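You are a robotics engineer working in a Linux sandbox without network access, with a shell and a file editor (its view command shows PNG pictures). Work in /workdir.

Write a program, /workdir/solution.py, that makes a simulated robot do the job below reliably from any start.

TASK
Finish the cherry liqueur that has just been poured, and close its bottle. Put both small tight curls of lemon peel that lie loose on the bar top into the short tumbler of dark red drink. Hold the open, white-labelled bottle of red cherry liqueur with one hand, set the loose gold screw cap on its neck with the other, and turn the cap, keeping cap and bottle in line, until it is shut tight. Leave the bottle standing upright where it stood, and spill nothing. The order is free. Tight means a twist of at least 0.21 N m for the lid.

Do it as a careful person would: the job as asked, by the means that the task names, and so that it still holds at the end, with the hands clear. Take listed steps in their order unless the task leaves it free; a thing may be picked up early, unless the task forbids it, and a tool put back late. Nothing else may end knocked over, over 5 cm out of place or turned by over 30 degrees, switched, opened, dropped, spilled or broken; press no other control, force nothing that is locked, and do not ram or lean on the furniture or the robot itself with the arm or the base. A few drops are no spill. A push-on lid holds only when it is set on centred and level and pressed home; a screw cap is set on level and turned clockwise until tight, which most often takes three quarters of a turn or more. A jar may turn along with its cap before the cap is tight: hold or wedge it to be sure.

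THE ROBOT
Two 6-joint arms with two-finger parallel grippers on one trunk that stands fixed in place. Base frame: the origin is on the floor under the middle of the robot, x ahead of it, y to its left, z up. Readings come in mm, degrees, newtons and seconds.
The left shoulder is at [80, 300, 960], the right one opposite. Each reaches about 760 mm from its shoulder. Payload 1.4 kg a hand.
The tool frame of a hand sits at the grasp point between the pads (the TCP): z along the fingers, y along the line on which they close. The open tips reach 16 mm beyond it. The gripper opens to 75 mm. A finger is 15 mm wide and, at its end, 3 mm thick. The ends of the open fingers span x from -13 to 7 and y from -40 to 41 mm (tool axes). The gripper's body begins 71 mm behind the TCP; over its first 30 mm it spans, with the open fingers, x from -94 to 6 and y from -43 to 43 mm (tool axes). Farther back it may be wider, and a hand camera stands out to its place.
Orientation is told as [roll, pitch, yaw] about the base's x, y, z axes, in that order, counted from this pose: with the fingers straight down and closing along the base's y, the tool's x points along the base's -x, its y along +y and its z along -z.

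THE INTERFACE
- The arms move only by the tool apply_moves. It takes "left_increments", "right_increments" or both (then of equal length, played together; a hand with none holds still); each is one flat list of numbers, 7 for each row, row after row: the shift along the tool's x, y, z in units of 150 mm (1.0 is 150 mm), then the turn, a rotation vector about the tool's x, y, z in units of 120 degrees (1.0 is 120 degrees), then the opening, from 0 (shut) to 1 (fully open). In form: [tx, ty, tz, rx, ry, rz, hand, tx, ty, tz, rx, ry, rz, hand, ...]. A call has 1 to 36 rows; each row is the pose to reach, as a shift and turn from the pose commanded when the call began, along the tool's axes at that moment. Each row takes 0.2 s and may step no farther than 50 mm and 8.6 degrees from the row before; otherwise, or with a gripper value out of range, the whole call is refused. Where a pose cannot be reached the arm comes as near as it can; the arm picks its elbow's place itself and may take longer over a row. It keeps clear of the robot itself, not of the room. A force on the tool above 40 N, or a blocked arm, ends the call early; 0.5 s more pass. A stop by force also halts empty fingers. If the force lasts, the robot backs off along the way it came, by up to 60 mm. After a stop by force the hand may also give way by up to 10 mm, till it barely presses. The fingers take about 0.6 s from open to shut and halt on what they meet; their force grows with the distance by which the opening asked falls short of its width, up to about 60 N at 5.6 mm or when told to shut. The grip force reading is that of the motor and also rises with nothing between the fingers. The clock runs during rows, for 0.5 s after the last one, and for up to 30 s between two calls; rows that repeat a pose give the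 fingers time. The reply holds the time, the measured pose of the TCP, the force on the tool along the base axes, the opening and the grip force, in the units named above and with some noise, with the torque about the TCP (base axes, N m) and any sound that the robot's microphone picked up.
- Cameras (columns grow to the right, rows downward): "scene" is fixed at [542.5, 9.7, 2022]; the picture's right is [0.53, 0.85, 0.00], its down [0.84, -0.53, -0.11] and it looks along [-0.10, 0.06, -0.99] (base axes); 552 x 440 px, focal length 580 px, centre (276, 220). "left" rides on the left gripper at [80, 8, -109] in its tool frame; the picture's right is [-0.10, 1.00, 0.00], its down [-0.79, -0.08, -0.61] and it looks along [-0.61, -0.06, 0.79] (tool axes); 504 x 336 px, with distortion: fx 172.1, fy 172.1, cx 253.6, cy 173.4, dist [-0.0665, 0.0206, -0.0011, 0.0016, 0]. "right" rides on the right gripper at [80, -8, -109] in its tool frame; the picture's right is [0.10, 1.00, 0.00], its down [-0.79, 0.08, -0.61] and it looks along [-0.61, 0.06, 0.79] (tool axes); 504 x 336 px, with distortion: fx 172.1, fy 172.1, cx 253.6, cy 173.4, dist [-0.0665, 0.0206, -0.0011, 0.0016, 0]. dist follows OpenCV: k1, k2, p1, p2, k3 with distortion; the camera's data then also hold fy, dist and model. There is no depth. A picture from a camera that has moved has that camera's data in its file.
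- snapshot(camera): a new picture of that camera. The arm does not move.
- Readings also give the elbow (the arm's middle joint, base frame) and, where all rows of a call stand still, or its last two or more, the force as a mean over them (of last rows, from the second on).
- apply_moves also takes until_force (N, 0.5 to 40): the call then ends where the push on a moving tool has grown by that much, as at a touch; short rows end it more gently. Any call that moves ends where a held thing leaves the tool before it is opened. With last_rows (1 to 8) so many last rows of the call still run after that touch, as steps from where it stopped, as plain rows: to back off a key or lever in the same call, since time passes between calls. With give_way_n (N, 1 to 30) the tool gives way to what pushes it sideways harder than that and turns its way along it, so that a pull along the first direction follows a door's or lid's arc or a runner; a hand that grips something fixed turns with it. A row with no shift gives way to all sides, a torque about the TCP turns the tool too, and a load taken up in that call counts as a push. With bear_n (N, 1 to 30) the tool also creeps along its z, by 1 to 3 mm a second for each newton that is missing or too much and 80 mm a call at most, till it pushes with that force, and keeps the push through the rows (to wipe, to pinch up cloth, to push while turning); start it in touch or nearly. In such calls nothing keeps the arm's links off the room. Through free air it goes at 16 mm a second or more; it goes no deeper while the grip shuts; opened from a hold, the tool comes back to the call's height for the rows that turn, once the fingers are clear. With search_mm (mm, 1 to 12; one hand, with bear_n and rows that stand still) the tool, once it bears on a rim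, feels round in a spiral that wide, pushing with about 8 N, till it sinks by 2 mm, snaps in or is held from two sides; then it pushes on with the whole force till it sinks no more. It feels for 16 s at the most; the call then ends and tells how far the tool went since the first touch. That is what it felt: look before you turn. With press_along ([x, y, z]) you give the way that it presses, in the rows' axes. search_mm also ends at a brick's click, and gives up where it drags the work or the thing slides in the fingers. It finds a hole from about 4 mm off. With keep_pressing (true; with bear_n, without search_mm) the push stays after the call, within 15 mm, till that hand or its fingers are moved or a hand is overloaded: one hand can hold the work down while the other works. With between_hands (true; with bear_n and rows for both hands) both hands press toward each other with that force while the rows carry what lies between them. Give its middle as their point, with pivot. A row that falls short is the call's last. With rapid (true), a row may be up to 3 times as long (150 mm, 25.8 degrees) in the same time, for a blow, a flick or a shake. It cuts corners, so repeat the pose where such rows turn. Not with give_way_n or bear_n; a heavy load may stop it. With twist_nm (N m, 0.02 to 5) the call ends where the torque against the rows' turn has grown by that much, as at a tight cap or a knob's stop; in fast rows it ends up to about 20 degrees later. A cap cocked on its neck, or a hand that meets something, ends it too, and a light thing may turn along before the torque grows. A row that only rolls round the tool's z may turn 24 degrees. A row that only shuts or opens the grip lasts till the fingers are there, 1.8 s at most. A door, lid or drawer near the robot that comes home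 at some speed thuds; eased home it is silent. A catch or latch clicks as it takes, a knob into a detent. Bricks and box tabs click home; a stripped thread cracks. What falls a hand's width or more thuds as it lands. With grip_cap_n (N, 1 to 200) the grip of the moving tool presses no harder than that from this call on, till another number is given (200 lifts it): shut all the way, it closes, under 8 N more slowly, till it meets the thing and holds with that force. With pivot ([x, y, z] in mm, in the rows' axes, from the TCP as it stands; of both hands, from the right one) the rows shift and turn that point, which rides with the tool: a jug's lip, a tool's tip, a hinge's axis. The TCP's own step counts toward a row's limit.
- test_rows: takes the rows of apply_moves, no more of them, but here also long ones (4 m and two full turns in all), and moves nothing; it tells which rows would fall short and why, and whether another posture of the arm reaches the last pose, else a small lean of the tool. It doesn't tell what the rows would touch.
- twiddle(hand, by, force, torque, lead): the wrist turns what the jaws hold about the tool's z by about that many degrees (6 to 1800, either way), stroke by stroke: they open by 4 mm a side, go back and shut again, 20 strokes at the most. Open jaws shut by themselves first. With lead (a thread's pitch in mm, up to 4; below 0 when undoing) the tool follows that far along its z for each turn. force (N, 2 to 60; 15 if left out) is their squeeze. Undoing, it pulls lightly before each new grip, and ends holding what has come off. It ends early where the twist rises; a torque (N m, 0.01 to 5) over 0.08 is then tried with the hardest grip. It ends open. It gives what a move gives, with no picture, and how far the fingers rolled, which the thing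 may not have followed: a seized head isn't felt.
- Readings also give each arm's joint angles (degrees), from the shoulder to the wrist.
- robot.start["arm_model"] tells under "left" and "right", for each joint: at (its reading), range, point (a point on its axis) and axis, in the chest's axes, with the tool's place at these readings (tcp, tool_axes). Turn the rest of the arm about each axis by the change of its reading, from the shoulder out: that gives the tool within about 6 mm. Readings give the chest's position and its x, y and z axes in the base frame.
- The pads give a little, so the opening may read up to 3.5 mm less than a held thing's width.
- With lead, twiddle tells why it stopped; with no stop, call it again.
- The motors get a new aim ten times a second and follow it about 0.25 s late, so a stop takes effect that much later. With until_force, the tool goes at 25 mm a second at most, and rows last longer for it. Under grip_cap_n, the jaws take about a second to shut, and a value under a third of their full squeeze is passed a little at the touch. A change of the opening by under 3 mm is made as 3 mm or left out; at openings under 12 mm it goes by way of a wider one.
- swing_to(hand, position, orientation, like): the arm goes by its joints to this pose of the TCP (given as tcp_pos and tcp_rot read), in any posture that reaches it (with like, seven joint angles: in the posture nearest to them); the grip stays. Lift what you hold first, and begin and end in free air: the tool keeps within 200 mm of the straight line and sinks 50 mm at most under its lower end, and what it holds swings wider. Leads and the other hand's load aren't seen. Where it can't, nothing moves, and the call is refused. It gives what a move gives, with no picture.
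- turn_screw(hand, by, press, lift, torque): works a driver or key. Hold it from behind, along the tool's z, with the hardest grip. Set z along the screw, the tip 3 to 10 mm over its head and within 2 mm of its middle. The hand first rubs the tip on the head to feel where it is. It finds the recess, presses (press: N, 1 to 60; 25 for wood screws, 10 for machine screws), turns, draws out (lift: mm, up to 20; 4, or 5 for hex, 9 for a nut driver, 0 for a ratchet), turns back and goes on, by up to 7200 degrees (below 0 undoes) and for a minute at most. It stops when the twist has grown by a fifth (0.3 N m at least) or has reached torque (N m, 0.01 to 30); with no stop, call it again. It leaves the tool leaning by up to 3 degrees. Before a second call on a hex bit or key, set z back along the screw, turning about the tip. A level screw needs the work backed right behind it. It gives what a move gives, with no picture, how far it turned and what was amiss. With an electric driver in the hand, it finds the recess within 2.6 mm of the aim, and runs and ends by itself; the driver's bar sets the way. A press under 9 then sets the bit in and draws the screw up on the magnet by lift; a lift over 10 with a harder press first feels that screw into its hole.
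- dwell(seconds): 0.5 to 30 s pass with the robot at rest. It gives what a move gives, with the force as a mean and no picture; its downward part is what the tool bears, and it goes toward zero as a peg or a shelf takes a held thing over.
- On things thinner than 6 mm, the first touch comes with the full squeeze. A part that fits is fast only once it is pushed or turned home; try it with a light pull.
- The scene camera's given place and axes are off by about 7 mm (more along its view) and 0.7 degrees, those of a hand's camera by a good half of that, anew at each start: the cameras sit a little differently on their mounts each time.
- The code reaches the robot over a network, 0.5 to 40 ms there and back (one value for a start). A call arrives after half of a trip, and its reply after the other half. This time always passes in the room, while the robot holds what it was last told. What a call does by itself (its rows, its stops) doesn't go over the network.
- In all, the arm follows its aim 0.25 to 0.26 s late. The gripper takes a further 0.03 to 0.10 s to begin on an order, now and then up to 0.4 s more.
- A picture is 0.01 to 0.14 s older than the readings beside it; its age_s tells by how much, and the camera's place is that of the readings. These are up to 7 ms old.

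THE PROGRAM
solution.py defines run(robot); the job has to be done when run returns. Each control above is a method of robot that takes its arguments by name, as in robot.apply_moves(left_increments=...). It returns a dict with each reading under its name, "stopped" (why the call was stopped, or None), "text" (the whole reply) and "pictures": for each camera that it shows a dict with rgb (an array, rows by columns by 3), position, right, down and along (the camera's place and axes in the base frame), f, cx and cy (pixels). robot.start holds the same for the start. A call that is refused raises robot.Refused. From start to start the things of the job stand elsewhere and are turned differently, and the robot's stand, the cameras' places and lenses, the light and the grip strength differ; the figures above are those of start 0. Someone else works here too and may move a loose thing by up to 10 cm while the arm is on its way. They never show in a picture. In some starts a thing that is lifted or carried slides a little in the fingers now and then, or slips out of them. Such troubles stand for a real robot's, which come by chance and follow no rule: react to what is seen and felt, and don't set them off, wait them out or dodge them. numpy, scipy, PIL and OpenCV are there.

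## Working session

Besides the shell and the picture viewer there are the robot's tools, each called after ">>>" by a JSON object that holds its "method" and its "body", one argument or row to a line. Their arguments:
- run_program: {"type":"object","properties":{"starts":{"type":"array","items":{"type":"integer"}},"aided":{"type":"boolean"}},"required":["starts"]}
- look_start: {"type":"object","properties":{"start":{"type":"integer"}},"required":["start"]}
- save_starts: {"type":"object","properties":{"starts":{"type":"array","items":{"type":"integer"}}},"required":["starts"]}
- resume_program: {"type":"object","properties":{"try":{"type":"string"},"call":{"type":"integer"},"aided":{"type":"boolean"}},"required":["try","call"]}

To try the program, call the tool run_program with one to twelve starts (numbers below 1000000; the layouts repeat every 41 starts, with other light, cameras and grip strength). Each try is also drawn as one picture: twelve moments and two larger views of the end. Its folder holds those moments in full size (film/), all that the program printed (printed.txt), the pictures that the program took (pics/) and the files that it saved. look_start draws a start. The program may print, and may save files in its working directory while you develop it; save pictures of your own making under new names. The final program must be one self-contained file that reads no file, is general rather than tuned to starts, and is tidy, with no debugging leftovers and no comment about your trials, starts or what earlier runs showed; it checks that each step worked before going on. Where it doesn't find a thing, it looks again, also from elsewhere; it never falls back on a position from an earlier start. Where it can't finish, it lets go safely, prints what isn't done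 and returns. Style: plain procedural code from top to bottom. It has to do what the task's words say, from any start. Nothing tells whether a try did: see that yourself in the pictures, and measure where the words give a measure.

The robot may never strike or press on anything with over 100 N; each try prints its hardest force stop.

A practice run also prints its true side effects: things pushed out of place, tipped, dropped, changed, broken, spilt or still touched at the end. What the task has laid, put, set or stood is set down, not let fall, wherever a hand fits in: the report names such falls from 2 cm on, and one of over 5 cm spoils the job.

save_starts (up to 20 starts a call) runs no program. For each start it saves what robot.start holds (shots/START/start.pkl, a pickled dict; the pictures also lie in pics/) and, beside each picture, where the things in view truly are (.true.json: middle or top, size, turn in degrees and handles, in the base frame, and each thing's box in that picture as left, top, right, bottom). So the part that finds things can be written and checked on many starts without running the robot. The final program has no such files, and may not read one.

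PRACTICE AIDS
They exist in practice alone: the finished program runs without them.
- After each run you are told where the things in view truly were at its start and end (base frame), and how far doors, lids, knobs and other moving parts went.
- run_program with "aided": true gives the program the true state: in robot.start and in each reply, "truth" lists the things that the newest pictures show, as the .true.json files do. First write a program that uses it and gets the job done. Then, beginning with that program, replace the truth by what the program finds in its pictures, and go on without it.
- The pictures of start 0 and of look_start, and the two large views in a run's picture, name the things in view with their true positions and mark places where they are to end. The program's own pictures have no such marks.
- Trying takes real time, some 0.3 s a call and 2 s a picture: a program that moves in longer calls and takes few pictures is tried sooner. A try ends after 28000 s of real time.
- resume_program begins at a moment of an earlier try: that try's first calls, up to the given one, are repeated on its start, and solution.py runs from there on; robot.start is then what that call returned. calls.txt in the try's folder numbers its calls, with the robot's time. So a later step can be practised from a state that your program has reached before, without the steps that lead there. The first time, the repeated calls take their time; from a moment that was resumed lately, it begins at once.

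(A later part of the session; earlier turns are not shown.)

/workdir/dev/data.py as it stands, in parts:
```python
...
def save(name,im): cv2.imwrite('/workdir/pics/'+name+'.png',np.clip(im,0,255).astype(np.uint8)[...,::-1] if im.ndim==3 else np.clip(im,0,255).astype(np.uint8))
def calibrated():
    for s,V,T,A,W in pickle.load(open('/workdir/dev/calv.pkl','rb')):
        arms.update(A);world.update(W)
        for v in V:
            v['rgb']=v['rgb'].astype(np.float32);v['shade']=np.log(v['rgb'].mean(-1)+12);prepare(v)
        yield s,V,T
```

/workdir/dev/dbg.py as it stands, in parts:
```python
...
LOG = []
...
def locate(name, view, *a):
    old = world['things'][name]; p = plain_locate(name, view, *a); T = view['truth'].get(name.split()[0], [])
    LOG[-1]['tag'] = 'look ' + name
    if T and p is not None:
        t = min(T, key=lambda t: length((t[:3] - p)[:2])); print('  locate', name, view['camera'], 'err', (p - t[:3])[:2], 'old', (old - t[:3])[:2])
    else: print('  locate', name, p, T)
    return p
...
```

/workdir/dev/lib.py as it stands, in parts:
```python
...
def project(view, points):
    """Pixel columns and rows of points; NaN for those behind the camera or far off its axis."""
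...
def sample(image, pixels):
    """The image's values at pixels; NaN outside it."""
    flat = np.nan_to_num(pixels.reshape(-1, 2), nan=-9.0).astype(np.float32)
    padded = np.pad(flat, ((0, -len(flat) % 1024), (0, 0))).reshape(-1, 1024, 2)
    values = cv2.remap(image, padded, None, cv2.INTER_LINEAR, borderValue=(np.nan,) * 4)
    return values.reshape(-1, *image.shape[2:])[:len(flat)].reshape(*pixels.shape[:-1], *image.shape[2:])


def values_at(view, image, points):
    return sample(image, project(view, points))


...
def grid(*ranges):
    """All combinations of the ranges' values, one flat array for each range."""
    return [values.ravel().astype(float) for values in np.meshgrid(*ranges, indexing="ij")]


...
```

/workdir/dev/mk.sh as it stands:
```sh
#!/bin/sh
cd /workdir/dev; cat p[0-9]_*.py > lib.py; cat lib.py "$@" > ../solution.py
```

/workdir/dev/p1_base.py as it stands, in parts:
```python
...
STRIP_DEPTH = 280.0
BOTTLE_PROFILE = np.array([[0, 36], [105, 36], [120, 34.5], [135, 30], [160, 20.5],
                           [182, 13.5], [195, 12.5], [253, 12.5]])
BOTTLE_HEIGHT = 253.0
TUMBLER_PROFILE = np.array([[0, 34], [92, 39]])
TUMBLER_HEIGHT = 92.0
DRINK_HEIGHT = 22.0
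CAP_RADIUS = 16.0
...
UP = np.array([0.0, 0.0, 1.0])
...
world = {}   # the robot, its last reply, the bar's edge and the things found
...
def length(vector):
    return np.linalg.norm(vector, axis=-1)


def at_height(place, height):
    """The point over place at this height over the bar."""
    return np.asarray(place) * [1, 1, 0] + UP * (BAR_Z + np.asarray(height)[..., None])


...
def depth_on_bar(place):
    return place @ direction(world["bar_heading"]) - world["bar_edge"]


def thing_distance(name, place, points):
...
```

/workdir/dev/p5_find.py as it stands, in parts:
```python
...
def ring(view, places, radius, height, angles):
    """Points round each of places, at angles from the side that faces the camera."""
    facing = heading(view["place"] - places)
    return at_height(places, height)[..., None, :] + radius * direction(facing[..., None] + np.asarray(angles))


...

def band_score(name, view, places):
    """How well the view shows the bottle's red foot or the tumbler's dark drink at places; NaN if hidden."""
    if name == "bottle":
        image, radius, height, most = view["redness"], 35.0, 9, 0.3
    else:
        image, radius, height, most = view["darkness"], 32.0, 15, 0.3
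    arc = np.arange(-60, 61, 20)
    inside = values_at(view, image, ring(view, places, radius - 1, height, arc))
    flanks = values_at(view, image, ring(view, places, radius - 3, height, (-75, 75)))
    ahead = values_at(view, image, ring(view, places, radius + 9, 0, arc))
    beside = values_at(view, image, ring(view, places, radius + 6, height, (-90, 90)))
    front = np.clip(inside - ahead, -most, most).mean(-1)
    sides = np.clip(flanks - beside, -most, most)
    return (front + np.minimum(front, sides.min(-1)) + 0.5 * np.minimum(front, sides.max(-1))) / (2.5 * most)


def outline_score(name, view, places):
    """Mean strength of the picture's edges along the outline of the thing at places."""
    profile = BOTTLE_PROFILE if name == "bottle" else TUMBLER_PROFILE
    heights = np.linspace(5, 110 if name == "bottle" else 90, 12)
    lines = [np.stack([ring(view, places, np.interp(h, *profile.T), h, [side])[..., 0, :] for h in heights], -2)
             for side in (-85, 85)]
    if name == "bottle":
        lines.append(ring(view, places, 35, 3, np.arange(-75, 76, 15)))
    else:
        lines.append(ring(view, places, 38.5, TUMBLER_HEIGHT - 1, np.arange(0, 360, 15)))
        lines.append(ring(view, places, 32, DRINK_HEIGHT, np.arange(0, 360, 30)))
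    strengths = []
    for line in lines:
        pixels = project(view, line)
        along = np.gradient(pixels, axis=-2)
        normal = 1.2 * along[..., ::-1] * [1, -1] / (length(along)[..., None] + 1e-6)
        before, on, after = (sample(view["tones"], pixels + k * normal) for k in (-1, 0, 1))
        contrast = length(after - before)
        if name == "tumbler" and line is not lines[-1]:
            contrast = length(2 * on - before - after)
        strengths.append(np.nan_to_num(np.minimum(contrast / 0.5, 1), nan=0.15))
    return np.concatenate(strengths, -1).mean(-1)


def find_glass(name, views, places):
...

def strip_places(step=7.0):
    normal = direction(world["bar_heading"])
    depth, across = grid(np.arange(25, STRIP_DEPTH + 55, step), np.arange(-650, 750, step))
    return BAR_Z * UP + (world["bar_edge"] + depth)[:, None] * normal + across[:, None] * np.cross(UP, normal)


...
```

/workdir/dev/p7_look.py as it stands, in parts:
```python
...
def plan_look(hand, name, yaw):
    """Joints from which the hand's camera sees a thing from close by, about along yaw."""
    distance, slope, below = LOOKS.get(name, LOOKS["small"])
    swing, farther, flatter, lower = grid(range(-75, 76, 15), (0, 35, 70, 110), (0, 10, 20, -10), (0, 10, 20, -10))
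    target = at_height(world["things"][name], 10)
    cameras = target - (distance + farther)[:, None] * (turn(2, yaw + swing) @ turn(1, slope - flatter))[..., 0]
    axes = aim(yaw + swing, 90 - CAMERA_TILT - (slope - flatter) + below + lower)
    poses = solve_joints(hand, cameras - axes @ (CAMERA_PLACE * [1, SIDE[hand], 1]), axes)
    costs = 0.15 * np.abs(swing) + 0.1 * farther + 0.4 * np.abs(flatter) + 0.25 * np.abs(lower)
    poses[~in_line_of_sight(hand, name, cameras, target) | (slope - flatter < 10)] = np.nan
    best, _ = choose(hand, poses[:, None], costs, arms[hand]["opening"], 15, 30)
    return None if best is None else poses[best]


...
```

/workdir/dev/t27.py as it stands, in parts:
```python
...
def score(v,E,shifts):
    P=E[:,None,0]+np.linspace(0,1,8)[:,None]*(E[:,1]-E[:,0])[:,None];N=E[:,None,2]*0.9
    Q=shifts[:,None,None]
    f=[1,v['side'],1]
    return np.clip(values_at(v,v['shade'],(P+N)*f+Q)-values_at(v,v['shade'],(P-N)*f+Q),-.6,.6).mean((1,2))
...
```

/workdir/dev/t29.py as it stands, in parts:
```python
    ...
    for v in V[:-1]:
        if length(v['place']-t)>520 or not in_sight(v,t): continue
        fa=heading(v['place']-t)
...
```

View /workdir/pics/a.png

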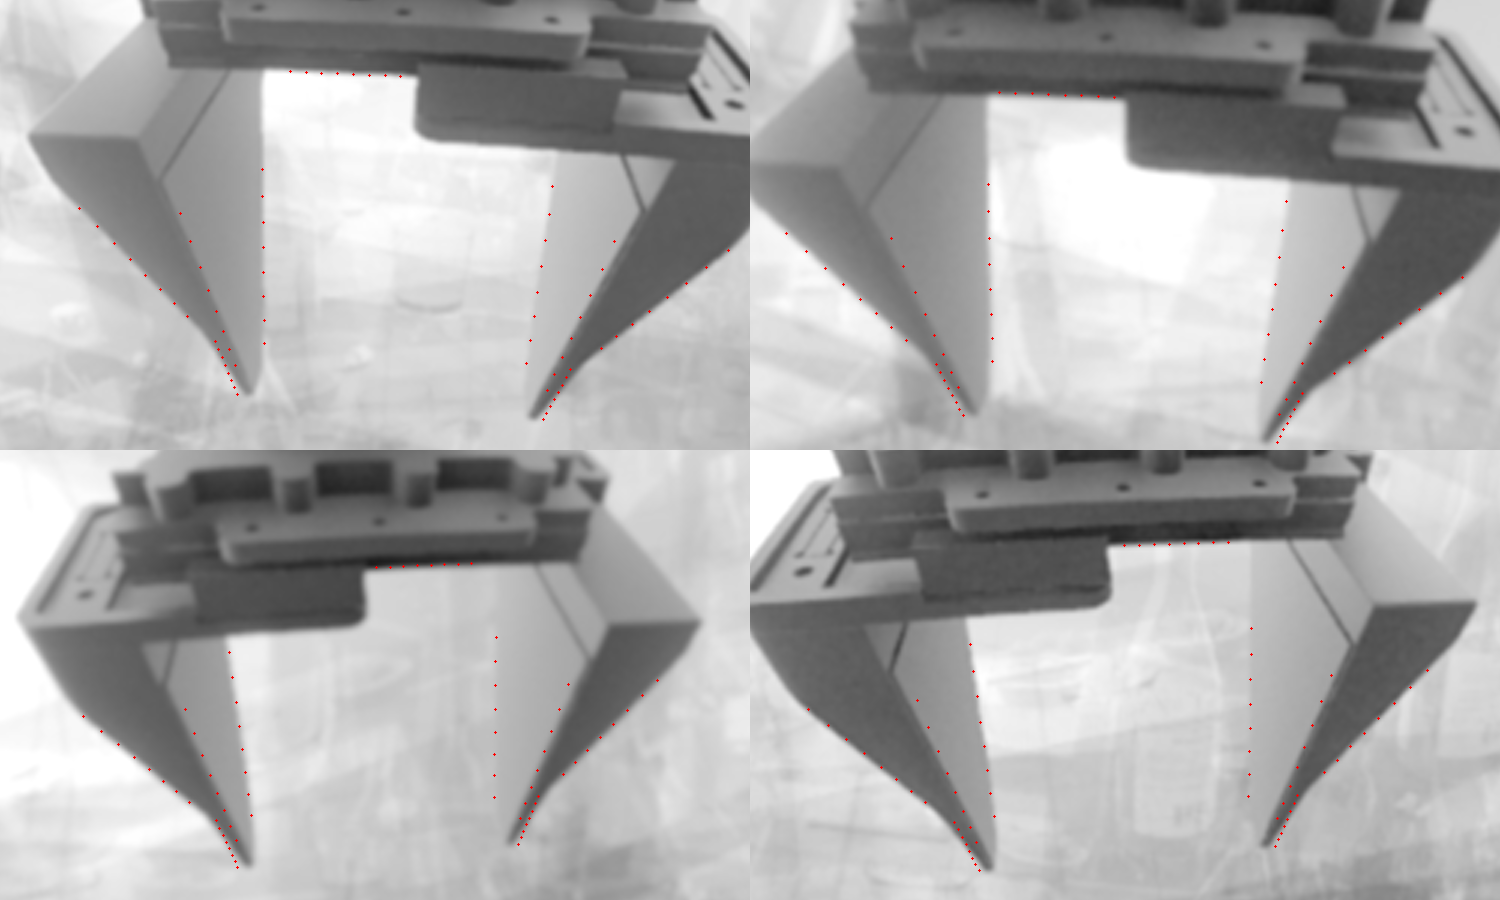

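```bash
cd /workdir/dev; sed -i 's/not in_sight(v,t)/not in_sight(v,t[None])[0]/' t29.py; python3 t29.py 2>&1 | tail -5
```

```text
(no output)
```

View /workdir/pics/a.png

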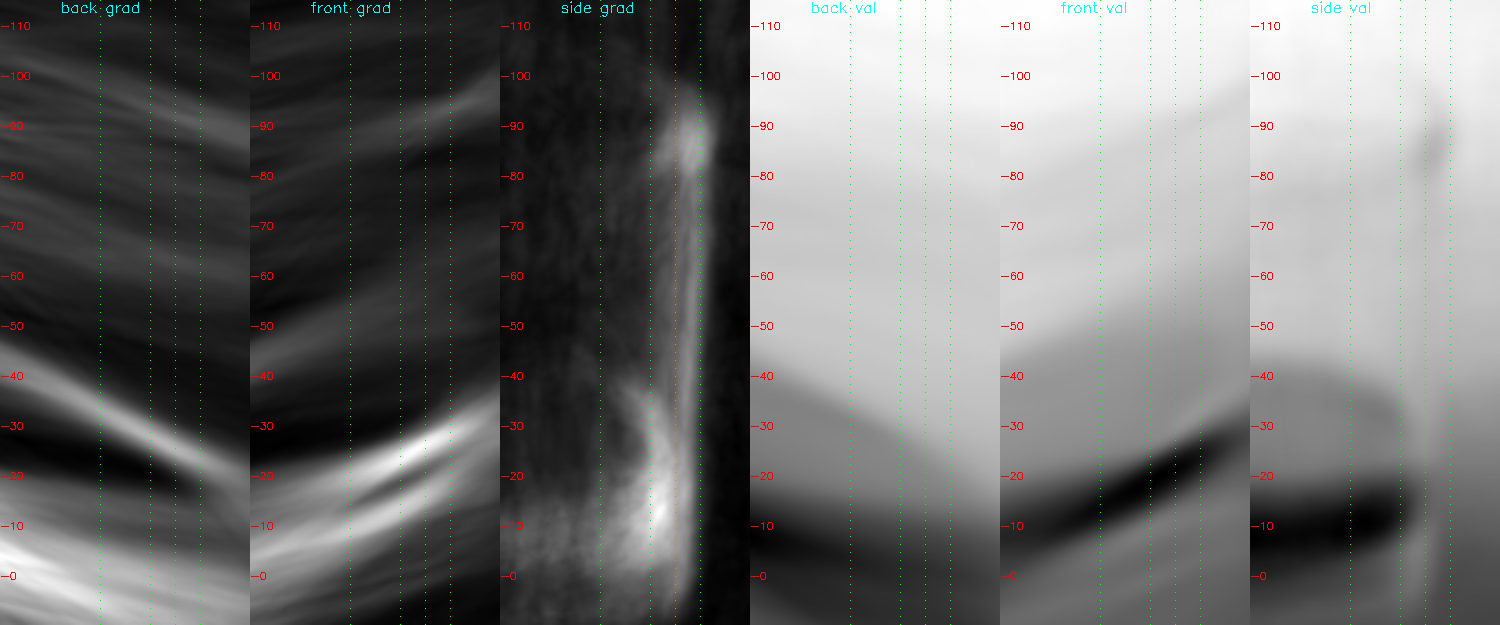

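```bash
cd /workdir/dev; python3 - <<'E'
s=open('p1_base.py').read()
s=s.replace("TUMBLER_PROFILE = np.array([[0, 34], [92, 39]])","TUMBLER_PROFILE = np.array([[0, 36.5], [92, 38.5]])").replace("DRINK_HEIGHT = 22.0","DRINK_HEIGHT = 26.5")
open('p1_base.py','w').write(s)
s=open('p5_find.py').read()
i=s.index('def band_score');j=s.index('def strip_places')
s=s[:i]+'''def band_score(name, view, places):
    """How well the view shows the bottle's red foot or the tumbler's dark drink at places; NaN if hidden."""
    if name == "bottle":
        image, radius, height, under = view["redness"], 35.0, 9, (44, 0)
    else:
        image, radius, height, under = view["darkness"], 34.0, 20, (37, 8)
    arc = np.arange(-60, 61, 20)
    inside = values_at(view, image, ring(view, places, radius - 1, height, arc))
    flanks = values_at(view, image, ring(view, places, radius - 3, height, (-70, 70)))
    ahead = values_at(view, image, ring(view, places, *under, arc))
    beside = values_at(view, image, ring(view, places, radius + 7, height, (-80, 80)))
    front = np.clip((inside - ahead) / 0.3, -1, 1).mean(-1)
    sides = np.clip((flanks - beside) / 0.3, -1, 1)
    return (front + np.minimum(front, sides.min(-1)) + 0.5 * np.minimum(front, sides.max(-1))) / 2.5


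def outline_score(name, view, places):
    """Mean strength of the picture's edges along the outline of the thing at places."""
    def side(profile, heights, angle):
        return np.concatenate([ring(view, places, np.interp(h, *profile.T), h, [angle]) for h in heights], -2)

    if name == "bottle":
        steps = [side(BOTTLE_PROFILE, np.linspace(5, 110, 12), angle) for angle in (-83, 83)]
        steps.append(ring(view, places, 35, 3, np.arange(-75, 76, 15)))
        ridges = []
    else:
        steps = [ring(view, places, 33, DRINK_HEIGHT, np.arange(0, 360, 20)),
                 ring(view, places, 33, 14.5, np.arange(-60, 61, 15))]
        ridges = [side(TUMBLER_PROFILE, np.linspace(30, 88, 8), angle) for angle in (-83, 83)]
        ridges.append(ring(view, places, 38.5, TUMBLER_HEIGHT, np.arange(0, 360, 15)))
    strengths = []
    for index, line in enumerate(steps + ridges):
        pixels = project(view, line)
        along = np.gradient(pixels, axis=-2)
        normal = 1.2 * along[..., ::-1] * [1, -1] / (length(along)[..., None] + 1e-6)
        before, on, after = (sample(view["tones"], pixels + k * normal) for k in (-1, 0, 1))
        contrast = length(after - before) if index < len(steps) else length(2 * on - before - after)
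        strengths.append(np.nan_to_num(np.minimum(contrast / 0.5, 1), nan=0.15))
    return np.concatenate(strengths, -1).mean(-1)


def find_glass(name, views, places):
    """The likeliest place of the bottle or tumbler, searched from places, and its score."""
    def band(spots):
        scores = np.array([band_score(name, view, spots) for view in views])
        return np.nansum(np.maximum(scores, -0.1), 0) / np.maximum(np.isfinite(scores).sum(0), 0.6 * len(views))

    def fit(spots):
        return band(spots) + 2 * np.mean([outline_score(name, view, spots) for view in views], 0)

    spots = places[np.argsort(-band(places))[:60]]
    for step in (1.5, 0.4):
        spots = spots[fit(spots).argmax()] + step * np.column_stack(grid(range(-5, 6), range(-5, 6), [0]))
    best = spots[fit(spots).argmax()]
    return best, band(best[None])[0]


'''+s[j:]
open('p5_find.py','w').write(s)
E
sh mk.sh; cat > t30.py <<'E'
from data import *
np.set_printoptions(precision=1)
E=[]
for s,V,T in calibrated():
    S=strip_places();o='';row=[]
    for n in ('bottle','tumbler'):
        p,sc=find_glass(n,V,S);e=(p-T[n][0][:3])[:2];row.append(e);S=S[length(S-p)>62];p2,sc2=find_glass(n,V,S)
        ol=lambda p:np.mean([outline_score(n,v,p[None]) for v in V])
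        o+=' %s %.2f/%.2f ol %.2f/%.2f d%.0f %s'%(n[0].upper(),sc,sc2,ol(p),ol(p2),depth_on_bar(p2),e)
    E.append(row);print(s,o,np.round([band_score('tumbler',v,p[None])[0]*10 for v in V]))
print(np.mean(E,0).ravel(),np.std(E,0).ravel())
E
python3 t30.py
```

```text
0  B 0.90/0.06 ol 0.66/0.50 d266 [ 3.2 -1. ] T 0.86/0.43 ol 0.51/0.36 d338 [ 4.  -3.6] [ 3. nan 10. 10. 10.  4. 10. nan  8. 10. 10. 10. 10.]
19  B 0.79/0.26 ol 0.74/0.54 d339 [-2.1 -0.8] T 0.57/0.35 ol 0.44/0.52 d192 [126.3 644.9] [ 3. nan  4. -3.  5. nan  2.  8. 10. 10. 10.  6. nan]
25  B 0.77/0.27 ol 0.61/0.54 d334 [3.  1.4] T 0.75/0.62 ol 0.49/0.40 d313 [ 0.7 -0.1] [nan  5.  7.  6.  8.  8. nan  5. 10. nan 10.  9.]
1  B 0.87/0.09 ol 0.71/0.52 d271 [ 0.5 -2.5] T 0.85/0.59 ol 0.62/0.40 d312 [-3.  -1.7] [ 0. nan 10. 10.  9. 10. 10. nan 10.  9. 10. 10.  6.]
10  B 0.90/0.11 ol 0.66/0.48 d166 [ 2.3 -0.9] T 0.58/0.61 ol 0.58/0.40 d342 [-2.6 -1.7] [ 7. nan  1.  5.  7. 10. 10. nan  0.  5. 10. 10. -3.]
11  B 0.88/0.10 ol 0.67/0.57 d281 [0.2 1.2] T 0.93/0.56 ol 0.58/0.39 d311 [-1.4  1.8] [10. nan 10. 10. nan 10. 10. nan 10. 10. nan 10.  4.]
12  B 0.92/0.09 ol 0.72/0.46 d262 [ 1.  -2.5] T 0.92/0.59 ol 0.53/0.39 d318 [-1.1 -0.8] [10. nan  8.  8. 10. 10.  9. nan  8.  9. nan 10.  9.]
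2  B 0.83/0.06 ol 0.72/0.47 d205 [ 2.4 -0.6] T 0.50/0.48 ol 0.55/0.40 d313 [1.6 0.2] [ 8. nan -4. -3. -1. -4. 10. nan  9. 10. 10. 10.  2.]
3  B 0.87/0.10 ol 0.61/0.44 d241 [ 0.8 -1.8] T 0.70/0.55 ol 0.51/0.33 d335 [-3.1 -1.7] [ 8. nan  8. 10. nan 10.  6. nan  2.  4. nan 10.  4.]
4  B 0.95/0.10 ol 0.69/0.45 d52 [0.6 0.9] T 0.47/0.35 ol 0.56/0.34 d342 [ 0.5 -0.8] [10. 10.  4. nan 10. -3. -1.  3. nan nan  4. 10. -2.]
5  B 0.77/0.12 ol 0.60/0.46 d120 [ 2.4 -0.1] T 0.53/0.48 ol 0.51/0.31 d311 [-0.9  0.2] [ 9. -0.  0.  3.  3. 10. 10. nan  3. nan  5. 10.  5.]
6  B 0.87/0.21 ol 0.72/0.48 d319 [1.3 1.1] T 0.55/0.57 ol 0.57/0.39 d313 [-2.2  0.9] [ 3.  6.  3.  6.  9. 10.  1. nan nan nan  7. 10.  0.]
7  B 0.85/0.27 ol 0.73/0.53 d322 [-0.8 -0.8] T 0.59/0.34 ol 0.41/0.48 d226 [ 86.5 674.7] [nan  3. nan  8. nan nan  5.  8.  9. nan  8.  5. nan]
8  B 0.85/0.22 ol 0.75/0.47 d332 [-2. -1.] T 0.63/0.55 ol 0.59/0.40 d312 [-2.  -0.3] [10. nan  3.  2.  6. 10. 10. nan  1.  0.  9. 10.  7.]
9  B 0.80/0.08 ol 0.64/0.43 d221 [-0.7  0.5] T 0.45/0.49 ol 0.49/0.34 d312 [0.1 0.7] [-0. nan  1.  4. nan 10. 10. nan  3.  1. nan 10.  2.]
[ 0.8 -0.5 13.6 87.5] [  1.6   1.2  37.2 224.5]
```

```bash
cd /workdir/dev; cat > t31.py <<'E'
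from data import *
rows=[]
for s,V,T in calibrated():
    if s not in (2,9,7,19,10): continue
    S=strip_places();S=S[length((S-T['bottle'][0][:3])[:,:2])>62];S=S[length((S-T['tumbler'][0][:3])[:,:2])>62]
    for p in (T['tumbler'][0][:3],find_glass('tumbler',V,S)[0]):
        ims=[]
        for v in V:
            d=at_height(p,45)-v['place'];d/=length(d);r=np.cross(d,UP);r/=length(r);u=np.cross(r,d)
            X,Y=np.meshgrid(np.arange(-55,55.),np.arange(55,-55,-1.))
            im=np.nan_to_num(values_at(v,v['rgb'],at_height(p,45)+X[...,None]*r+Y[...,None]*u));ims.append(255*(im/255)**.65)
        rows.append(np.hstack(ims+[ims[0]*0]*(13-len(ims))))
save('a',np.vstack(rows))
E
python3 t31.py
```

```text
(no output)
```

View /workdir/pics/a.png

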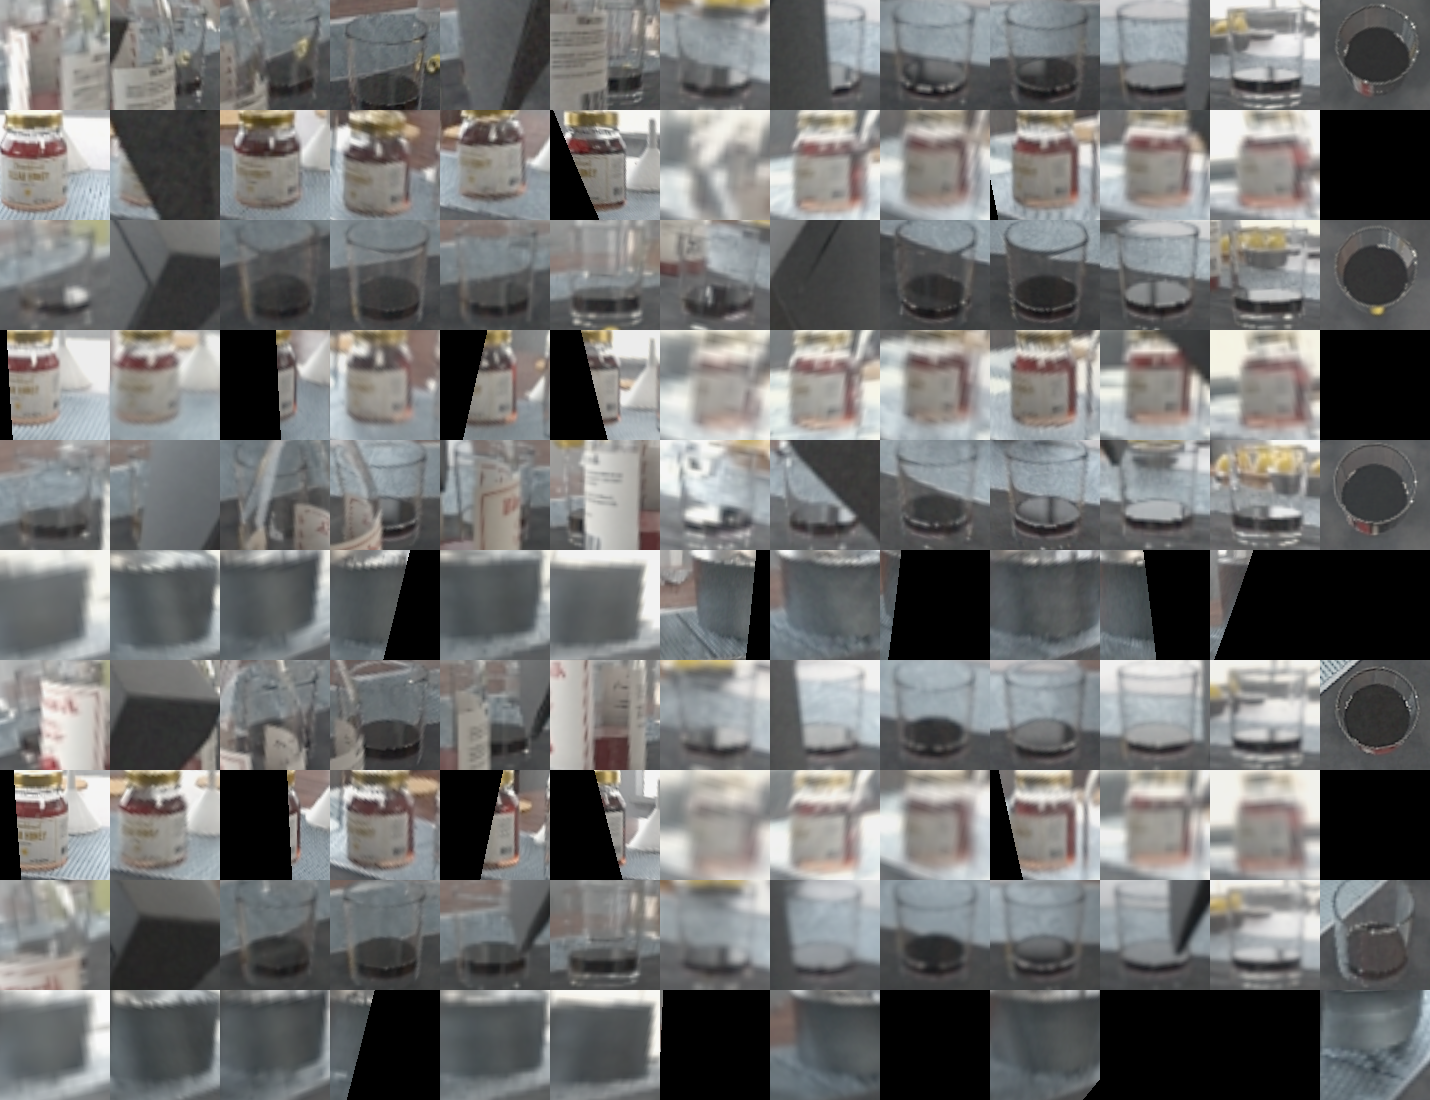

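```bash
cd /workdir/dev; python3 - <<'E'
s=open('p5_find.py').read()
i=s.index('def band_score');j=s.index('def outline_score')
s=s[:i]+'''def behind_bottle(view, places):
    """Whether the bottle's body stands between the camera and each of places."""
    line = at_height(places, 15)[..., None, :]
    line = line + np.linspace(0, 1, 30)[:, None] * (view["place"] - line)
    return thing_distance("bottle", world["things"]["bottle"], line).min(-1) < 12


def band_score(name, view, places):
    """How well the view shows the bottle's red foot or the tumbler's dark drink at places; NaN if hidden.

    The first figure compares the band with the bar round it, the second with the clear glass over it.
    """
    if name == "bottle":
        image, radius, height, under, over = view["redness"], 35.0, 9, (44, 0), (0, 150)
    else:
        image, radius, height, under, over = view["darkness"], 34.0, 20, (40, 5), (-20, 70)
    arc = np.arange(-60, 61, 20)
    inside = values_at(view, image, ring(view, places, radius - 1, height, arc))
    flanks = values_at(view, image, ring(view, places, radius - 3, height, (-70, 70)))
    ahead, above = (values_at(view, image, ring(view, places, *level, arc)) for level in (under, over))
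    beside = values_at(view, image, ring(view, places, radius + 7, height, (-80, 80)))
    front = np.clip((inside - ahead) / 0.25, -1, 1).mean(-1)
    sides = np.clip((flanks - beside) / 0.25, -1, 1)
    scores = np.array([(front + np.minimum(front, sides.min(-1)) + 0.5 * np.minimum(front, sides.max(-1))) / 2.5,
                       np.clip((inside - above) / 0.6, -1, 1).mean(-1)])
    return scores if name == "bottle" else np.where(behind_bottle(view, places), np.nan, scores)


'''+s[j:]
s=s.replace('''        return np.nansum(np.maximum(scores, -0.1), 0) / np.maximum(np.isfinite(scores).sum(0), 0.6 * len(views))
''','''        return np.nansum(np.maximum(scores, -0.1), 0) / np.maximum(np.isfinite(scores).sum(0), 0.4 * len(views))
''')
s=s.replace("return band(spots) + 2 * np.mean(","return band(spots)[0] + 2 * np.mean(")
s=s.replace("spots = places[np.argsort(-band(places))[:60]]","spots = places[np.argsort(-band(places).min(0))[:12]]")
s=s.replace("return best, band(best[None])[0]","return best, band(best[None])[:, 0]")
open('p5_find.py','w').write(s)
s=open('t30.py').read()
s=s.replace("row.append(e);","row.append(e);world['things'][n]=p;").replace("%.2f/%.2f ol","%s/%s ol").replace("n[0].upper(),sc,sc2","n[0].upper(),sc*10,sc2*10").replace("p[None])[0]*10","p[None])[0,0]*10")
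open('t30.py','w').write(s)
E
sh mk.sh; time python3 t30.py
```

```text
Traceback (most recent call last):
  File "/workdir/dev/t30.py", line 7, in <module>
    p,sc=find_glass(n,V,S);e=(p-T[n][0][:3])[:2];row.append(e);world['things'][n]=p;S=S[length(S-p)>62];p2,sc2=find_glass(n,V,S)
                                                               ~~~~~^^^^^^^^^^
KeyError: 'things'

real	0m1.334s
user	0m1.350s
sys	0m0.156s
```

```bash
cd /workdir/dev; sed -i "s/arms.update(A);world.update(W)/arms.update(A);world.update(W,things={})/" data.py; time python3 t30.py
```

```text
0  B [9.1 7.1]/[1.4 1. ] ol 0.66/0.47 d277 [ 3.2 -1.1] T [9. 9.]/[5.3 2.5] ol 0.51/0.35 d340 [ 4.4 -3.5] [nan nan 10.  9. 10.  3. 10. nan  8. 10. 10. 10. 10.]
19  B [8.1 6.3]/[3.1 1.2] ol 0.74/0.54 d339 [-1.8 -0.8] T [6.3 4.4]/[4.2 8.2] ol 0.44/0.51 d192 [134.2 654.6] [ 1. nan  7. -4.  4. nan nan  8. 10. 10. 10.  9. nan]
25  B [8.4 6.2]/[3.2 1.8] ol 0.60/0.54 d334 [1.8 1.4] T [7.4 9.6]/[6.5 4.6] ol 0.49/0.41 d321 [ 0.3 -0.1] [nan  3.  6.  6.  8.  8. nan  5. 10. nan 10. 10.]
1  B [9.1 7.4]/[1.2 0.4] ol 0.71/0.51 d275 [ 0.5 -2.5] T [9.2 9.4]/[3.3 9.2] ol 0.62/0.34 d146 [-2.6 -1.7] [nan nan  8.  9.  9. 10. 10. nan 10. 10. 10. 10.  6.]
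10  B [9.3 7.4]/[1.4 0.2] ol 0.66/0.48 d166 [ 2.3 -0.9] T [5.8 8.7]/[3.  8.6] ol 0.57/0.29 d179 [-2.6 -1.3] [ 8. nan  0.  4.  7. 10. 10. nan  0.  5. 10. 10. -4.]
11  B [9.1 7.2]/[1.2 1.2] ol 0.67/0.57 d281 [0.1 1.5] T [9.1 8.7]/[3.1 7.8] ol 0.58/0.36 d209 [-1.8  1.8] [10. nan  9.  9. nan 10. 10. nan 10. 10. nan 10.  4.]
12  B [9.5 8.1]/[1.1 1. ] ol 0.72/0.46 d262 [ 1.  -2.5] T [9.1 9.9]/[4.7 0.9] ol 0.53/0.37 d331 [-1.1 -0.8] [10. nan  8.  9. 10. 10.  9. nan  8. 10. nan 10.  8.]
2  B [8.5 6.9]/[3.  1.1] ol 0.72/0.41 d316 [ 2.4 -0.6] T [8.6 8.1]/[5.3 2.6] ol 0.55/0.35 d315 [1.6 0.2] [ 8. nan nan nan nan nan 10. nan 10. 10. 10. 10.  3.]
3  B [8.9 7.2]/[1.5 1.4] ol 0.62/0.43 d237 [ 1.2 -1. ] T [6.8 9.1]/[3.6 9.6] ol 0.51/0.27 d174 [-3.1 -1.7] [ 8. nan  7.  9. nan 10.  7. nan  1.  4. nan 10.  4.]
4  B [9.6 7.9]/[1.2 1. ] ol 0.69/0.45 d53 [ 1.  -0.3] T [5.7 8.4]/[2.8 3. ] ol 0.51/0.23 d334 [-2.5  1.8] [ 8. 10.  6. nan 10.  7.  7. nan nan nan  0. nan -6.]
5  B [8.5 6. ]/[1.5 0.6] ol 0.58/0.46 d120 [3.6 1.5] T [4.9 8.1]/[2.8 8.1] ol 0.51/0.30 d232 [-2.  -0.5] [ 8.  0.  0.  1.  4. 10. 10. nan  1. nan  9. 10.  1.]
6  B [9.1 7.2]/[2.8 1.4] ol 0.72/0.48 d319 [1.3 1.1] T [7.9 6.1]/[6.3 8.5] ol 0.39/0.55 d45 [270.9 757. ] [nan  3. nan 10. nan nan nan nan 10.  9.  9. nan nan]
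7  B [8.8 7.7]/[3.6 1.8] ol 0.73/0.53 d321 [-0.4 -0.8] T [8.1 7. ]/[4.9 8. ] ol 0.41/0.49 d224 [ 95.6 687.8] [nan  7. nan  9. nan nan  7.  9. 10. nan  8.  7. nan]
8  B [9.  6.8]/[2.9 1.6] ol 0.75/0.47 d332 [-1.9 -1. ] T [6.2 8.8]/[7.9 7.3] ol 0.59/0.37 d326 [-2.  -0.3] [10. nan  2.  1.  6. 10. 10. nan  1.  1. 10. 10.  8.]
9  B [8.4 7.2]/[1.  0.9] ol 0.64/0.43 d221 [-0.7  0.5] T [5.6 9.6]/[3.1 3.4] ol 0.45/0.28 d87 [-1.7 -0.8] [nan nan  0.  5. nan 10.  9. nan  2.  1. nan 10.  8.]
[  0.9  -0.4  32.5 139.5] [  1.6   1.3  75.2 280.8]
real	0m42.644s
user	0m40.693s
sys	0m2.260s
```

```bash
cd /workdir/dev; python3 - <<'E'
s=open('p5_find.py').read()
i=s.index('def band_score');j=s.index('def outline_score')
s=s[:i]+'''def band_score(name, view, places):
    """How well the view shows the bottle's red foot or the tumbler's dark drink at places; NaN if hidden."""
    if name == "bottle":
        image, radius, height, under = view["redness"], 35.0, 9, (44, 0)
    else:
        image, radius, height, under = view["darkness"], 34.0, 20, (40, 5)
    arc = np.arange(-60, 61, 20)
    inside = values_at(view, image, ring(view, places, radius - 1, height, arc))
    flanks = values_at(view, image, ring(view, places, radius - 3, height, (-70, 70)))
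    ahead = values_at(view, image, ring(view, places, *under, arc))
    beside = values_at(view, image, ring(view, places, radius + 7, height, (-80, 80)))
    front = np.clip((inside - ahead) / 0.25, -1, 1).mean(-1)
    sides = np.clip((flanks - beside) / 0.25, -1, 1)
    score = (front + np.minimum(front, sides.min(-1)) + 0.5 * np.minimum(front, sides.max(-1))) / 2.5
    if name == "bottle":
        return score
    strip = values_at(view, image, strip_places(30, STRIP_DEPTH - 15))
    darker = np.median(inside, -1) - np.median(np.append(strip[np.isfinite(strip)], 0))
    return np.where(behind_bottle(view, places), np.nan, np.minimum(score, 0.5 + darker / 0.3))


'''+s[j:]
s=s.replace("return band(spots)[0] + 2 * np.mean(","return band(spots) + 2 * np.mean(")
s=s.replace("spots = places[np.argsort(-band(places).min(0))[:12]]","spots = places[np.argsort(-band(places))[:12]]")
s=s.replace("return best, band(best[None])[:, 0]","return best, band(best[None])[0]")
s=s.replace("def strip_places(step=7.0):","def strip_places(step=7.0, deepest=STRIP_DEPTH + 55):").replace("np.arange(25, STRIP_DEPTH + 55, step)","np.arange(25, deepest, step)")
open('p5_find.py','w').write(s)
E
sed -i 's/p\[None\])\[0,0\]\*10/p[None])[0]*10/; s/sc\*10,sc2\*10/round(sc,2),round(sc2,2)/' t30.py; sh mk.sh; time python3 t30.py | cut -c1-200
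```

```text
0  B 0.91/0.08 ol 0.66/0.50 d266 [ 3.2 -1.1] T 0.9/0.32 ol 0.51/0.26 d331 [ 4.4 -3.5] [nan nan 10.  9. 10.  3. 10. nan  8. 10. 10. 10. 10.]
19  B 0.81/0.31 ol 0.74/0.54 d339 [-1.8 -0.8] T 0.42/0.33 ol 0.51/0.33 d334 [-4.4 -0.6] [nan nan nan -6. nan nan  5. nan  4.  6. nan 10.  2.]
25  B 0.84/0.32 ol 0.60/0.54 d334 [1.8 1.4] T 0.74/0.36 ol 0.49/0.35 d177 [ 0.3 -0.1] [nan  3.  6.  6.  8.  8. nan  5. 10. nan 10. 10.]
1  B 0.91/0.11 ol 0.71/0.52 d271 [ 0.5 -2.5] T 0.92/0.44 ol 0.62/0.40 d313 [-2.6 -1.7] [nan nan  8.  9.  9. 10. 10. nan 10. 10. 10. 10.  6.]
10  B 0.93/0.14 ol 0.66/0.48 d166 [ 2.3 -0.9] T 0.58/0.36 ol 0.57/0.35 d321 [-2.6 -1.3] [ 8. nan  0.  4.  7. 10. 10. nan  0.  5. 10. 10. -4.]
11  B 0.91/0.12 ol 0.67/0.57 d281 [0.1 1.5] T 0.91/0.44 ol 0.58/0.37 d317 [-1.8  1.8] [10. nan  9.  9. nan 10. 10. nan 10. 10. nan 10.  4.]
12  B 0.95/0.11 ol 0.72/0.46 d262 [ 1.  -2.5] T 0.91/0.5 ol 0.53/0.38 d326 [-1.1 -0.8] [10. nan  8.  9. 10. 10.  9. nan  8. 10. nan 10.  8.]
2  B 0.85/0.3 ol 0.72/0.41 d316 [ 2.4 -0.6] T 0.86/0.44 ol 0.55/0.36 d320 [1.6 0.2] [ 8. nan nan nan nan nan 10. nan 10. 10. 10. 10.  3.]
3  B 0.89/0.15 ol 0.62/0.43 d237 [ 1.2 -1. ] T 0.68/0.36 ol 0.51/0.30 d329 [-3.1 -1.7] [ 8. nan  7.  9. nan 10.  7. nan  1.  4. nan 10.  4.]
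4  B 0.96/0.12 ol 0.69/0.45 d53 [ 1.  -0.3] T 0.57/0.28 ol 0.51/0.26 d326 [-2.5  1.8] [ 8. 10.  6. nan 10.  7.  7. nan nan nan  0. nan -6.]
5  B 0.85/0.14 ol 0.58/0.46 d120 [3.6 1.5] T 0.49/0.33 ol 0.51/0.27 d321 [-2.  -0.5] [ 8.  0.  0.  1.  4. 10. 10. nan  1. nan  9. 10.  1.]
6  B 0.91/0.28 ol 0.72/0.48 d319 [1.3 1.1] T 0.63/0.59 ol 0.55/0.38 d321 [-3.4 -0.2] [ 2.  8.  5. 10.  5. 10.  3. nan nan nan  5. 10.  5.]
7  B 0.88/0.36 ol 0.73/0.53 d321 [-0.4 -0.8] T 0.49/0.42 ol 0.49/0.35 d311 [ 1.7 -4. ] [nan nan nan  1. nan nan  8. nan  2. -3. nan 10. 10.]
8  B 0.9/0.29 ol 0.75/0.47 d332 [-1.9 -1. ] T 0.62/0.41 ol 0.59/0.39 d315 [-2.  -0.3] [10. nan  2.  1.  6. 10. 10. nan  1.  1. 10. 10.  8.]
9  B 0.84/0.1 ol 0.64/0.43 d221 [-0.7  0.5] T 0.56/0.28 ol 0.45/0.33 d314 [-1.7 -0.8] [nan nan  0.  5. nan 10.  9. nan  2.  1. nan 10.  8.]
[ 0.9 -0.4 -1.3 -0.8] [1.6 1.3 2.3 1.5]
real	0m36.888s
user	0m34.931s
sys	0m2.232s
```

```bash
cd /workdir/dev; python3 - <<'E'
s=open('p5_find.py').read()
s=s.replace("    spots = places[np.argsort(-band(places))[:12]]","    unlikely = 0.01 * np.clip(depth_on_bar(places) - STRIP_DEPTH, 0, 30)\n    spots = places[np.argsort(unlikely - band(places))[:12]]")
open('p5_find.py','w').write(s)
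s=open('p7_look.py').read()
s=s.replace("(0, 10, 20, -10), (0, 10, 20, -10))","(0, 10, 20, -10), (0, 10, -10))")
s=s.replace('''[1].tolist''','')
open('p7_look.py','w').write(s)
s=open('dbg.py').read()
s=s.replace("    LOG[-1]['tag'] = 'look ' + name\n","    LOG[-1]['tag'] = 'look ' + name; pickle.dump(LOG, open('log.pkl', 'wb'))\n")
open('dbg.py','w').write(s)
E
sh mk.sh dbg.py e10.py
```

```text
(no output)
```

>>> {"method": "run_program", "body": {
  "starts": [0,1],
  "aided": true
}}

```text
start 0: the program crashed; ended at 44 s after 33 calls; force stops 0; side effects: none; picture: runs/018_start0/film.png
truly, at the start (base frame, mm): lemon twist middle [514.0, -29.0, 928.0], turned -52.0 degrees; tumbler middle [639.0, -68.0, 966.0], turned 12.0 degrees; lemon twist middle [450.0, 137.0, 928.0], turned -115.0 degrees; liqueur bottle middle [554.0, 59.0, 1046.0], turned 72.0 degrees; lid middle [500.0, 250.0, 931.0], turned 90.0 degrees; middle bar drawer middle [553.0, -200.0, 771.0], slid to 0.0 (shut 0.0, open 320.0); left bar drawer middle [553.0, 490.0, 771.0], slid to 0.0 (shut 0.0, open 320.0); lemon juice bottle middle [720.0, -406.0, 1014.0], turned 100.0 degrees
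truly, at the end (base frame, mm): lemon twist middle [514.0, -29.0, 928.0], turned -52.0 degrees; tumbler middle [639.0, -68.0, 966.0], turned 12.0 degrees; lemon twist middle [450.0, 137.0, 928.0], turned -115.0 degrees; liqueur bottle middle [554.0, 59.0, 1046.0], turned 72.0 degrees; lid middle [500.0, 250.0, 931.0], turned 90.0 degrees; left bar drawer middle [553.0, 490.0, 771.0], slid to 0.0 (shut 0.0, open 320.0)
truly, parts that move: middle bar drawer slides from 0 (shut) to 320 (open) mm: 0 at the start, 0 to 0 on the way, 0 at the end; left bar drawer slides from 0 (shut) to 320 (open) mm: 0 at the start, 0 to 0 on the way, 0 at the end; lemon juice bottle stopper turns from 0 (shut) to 180 (open) degrees: -157.3 at the start, -157.3 to -157.3 on the way, -157.3 at the end; lemon juice bottle lever turns from 0 (shut) to 135 (open) degrees: 24.3 at the start, 24.3 to 24.3 on the way, 24.3 at the end; lemon juice bottle bail turns from 0 (shut) to 170 (open) degrees: 168.1 at the start, 168.1 to 168.1 on the way, 168.1 at the end
Traceback (most recent call last):
  File "solution.py", line 1329, in run
    start_up(robot)
    ~~~~~~~~^^^^^^^
  File "solution.py", line 1327, in start_up
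    learn_cameras(views); find_things(views)
                          ~~~~~~~~~~~^^^^^^^
  File "solution.py", line 1080, in find_things
    things[name], score = find_glass(name, views, places)
                          ~~~~~~~~~~^^^^^^^^^^^^^^^^^^^^^
  File "solution.py", line 808, in find_glass
    spots = places[np.argsort(unlikely - band(places))[:12]]
                                         ~~~~^^^^^^^^
  File "solution.py", line 801, in band
    scores = np.array([band_score(name, view, spots) for view in views])
                       ~~~~~~~~~~^^^^^^^^^^^^^^^^^^^
  File "solution.py", line 770, in band_score
    return np.where(behind_bottle(view, places), np.nan, np.minimum(score, 0.5 + darker / 0.3))
                    ~~~~~~~~~~~~~^^^^^^^^^^^^^^
  File "solution.py", line 749, in behind_bottle
    return thing_distance("bottle", world["things"]["bottle"], line).min(-1) < 12
                                    ~~~~~~~~~~~~~~~^^^^^^^^^^
KeyError: 'bottle'

start 1: the program crashed; ended at 43 s after 33 calls; force stops 0; side effects: none; picture: runs/018_start1/film.png
truly, at the start (base frame, mm): lemon twist middle [571.0, -168.0, 928.0], turned -95.0 degrees; tumbler middle [740.0, -7.0, 966.0], turned 16.0 degrees; lemon twist middle [542.0, -75.0, 928.0], turned -40.0 degrees; liqueur bottle middle [668.0, 123.0, 1046.0], turned -35.0 degrees; lid middle [600.0, 300.0, 931.0], turned 90.0 degrees; middle bar drawer middle [653.0, -150.0, 771.0], slid to 0.0 (shut 0.0, open 320.0); left bar drawer middle [653.0, 540.0, 771.0], slid to 0.0 (shut 0.0, open 320.0); lemon juice bottle middle [820.0, -356.0, 1014.0], turned 100.0 degrees; lemon juice bottle stopper middle [821.0, -320.0, 1029.0], turned to -157.3 degrees (shut 0.0, open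 180.0)
truly, at the end (base frame, mm): lemon twist middle [571.0, -168.0, 928.0], turned -95.0 degrees; tumbler middle [740.0, -7.0, 966.0], turned 16.0 degrees; lemon twist middle [542.0, -75.0, 928.0], turned -40.0 degrees; liqueur bottle middle [668.0, 123.0, 1046.0], turned -35.0 degrees; lid middle [600.0, 300.0, 931.0], turned 90.0 degrees
truly, parts that move: middle bar drawer slides from 0 (shut) to 320 (open) mm: 0 at the start, 0 to 0 on the way, 0 at the end; left bar drawer slides from 0 (shut) to 320 (open) mm: 0 at the start, 0 to 0 on the way, 0 at the end; lemon juice bottle stopper turns from 0 (shut) to 180 (open) degrees: -157.3 at the start, -157.3 to -157.3 on the way, -157.3 at the end
Traceback (most recent call last):
  File "solution.py", line 1329, in run
    start_up(robot)
    ~~~~~~~~^^^^^^^
  File "solution.py", line 1327, in start_up
    learn_cameras(views); find_things(views)
                          ~~~~~~~~~~~^^^^^^^
  File "solution.py", line 1080, in find_things
    things[name], score = find_glass(name, views, places)
                          ~~~~~~~~~~^^^^^^^^^^^^^^^^^^^^^
  File "solution.py", line 808, in find_glass
    spots = places[np.argsort(unlikely - band(places))[:12]]
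                                         ~~~~^^^^^^^^
  File "solution.py", line 801, in band
    scores = np.array([band_score(name, view, spots) for view in views])
                       ~~~~~~~~~~^^^^^^^^^^^^^^^^^^^
  File "solution.py", line 770, in band_score
    return np.where(behind_bottle(view, places), np.nan, np.minimum(score, 0.5 + darker / 0.3))
                    ~~~~~~~~~~~~~^^^^^^^^^^^^^^
  File "solution.py", line 749, in behind_bottle
    return thing_distance("bottle", world["things"]["bottle"], line).min(-1) < 12
                                    ~~~~~~~~~~~~~~~^^^^^^^^^^
KeyError: 'bottle'
```

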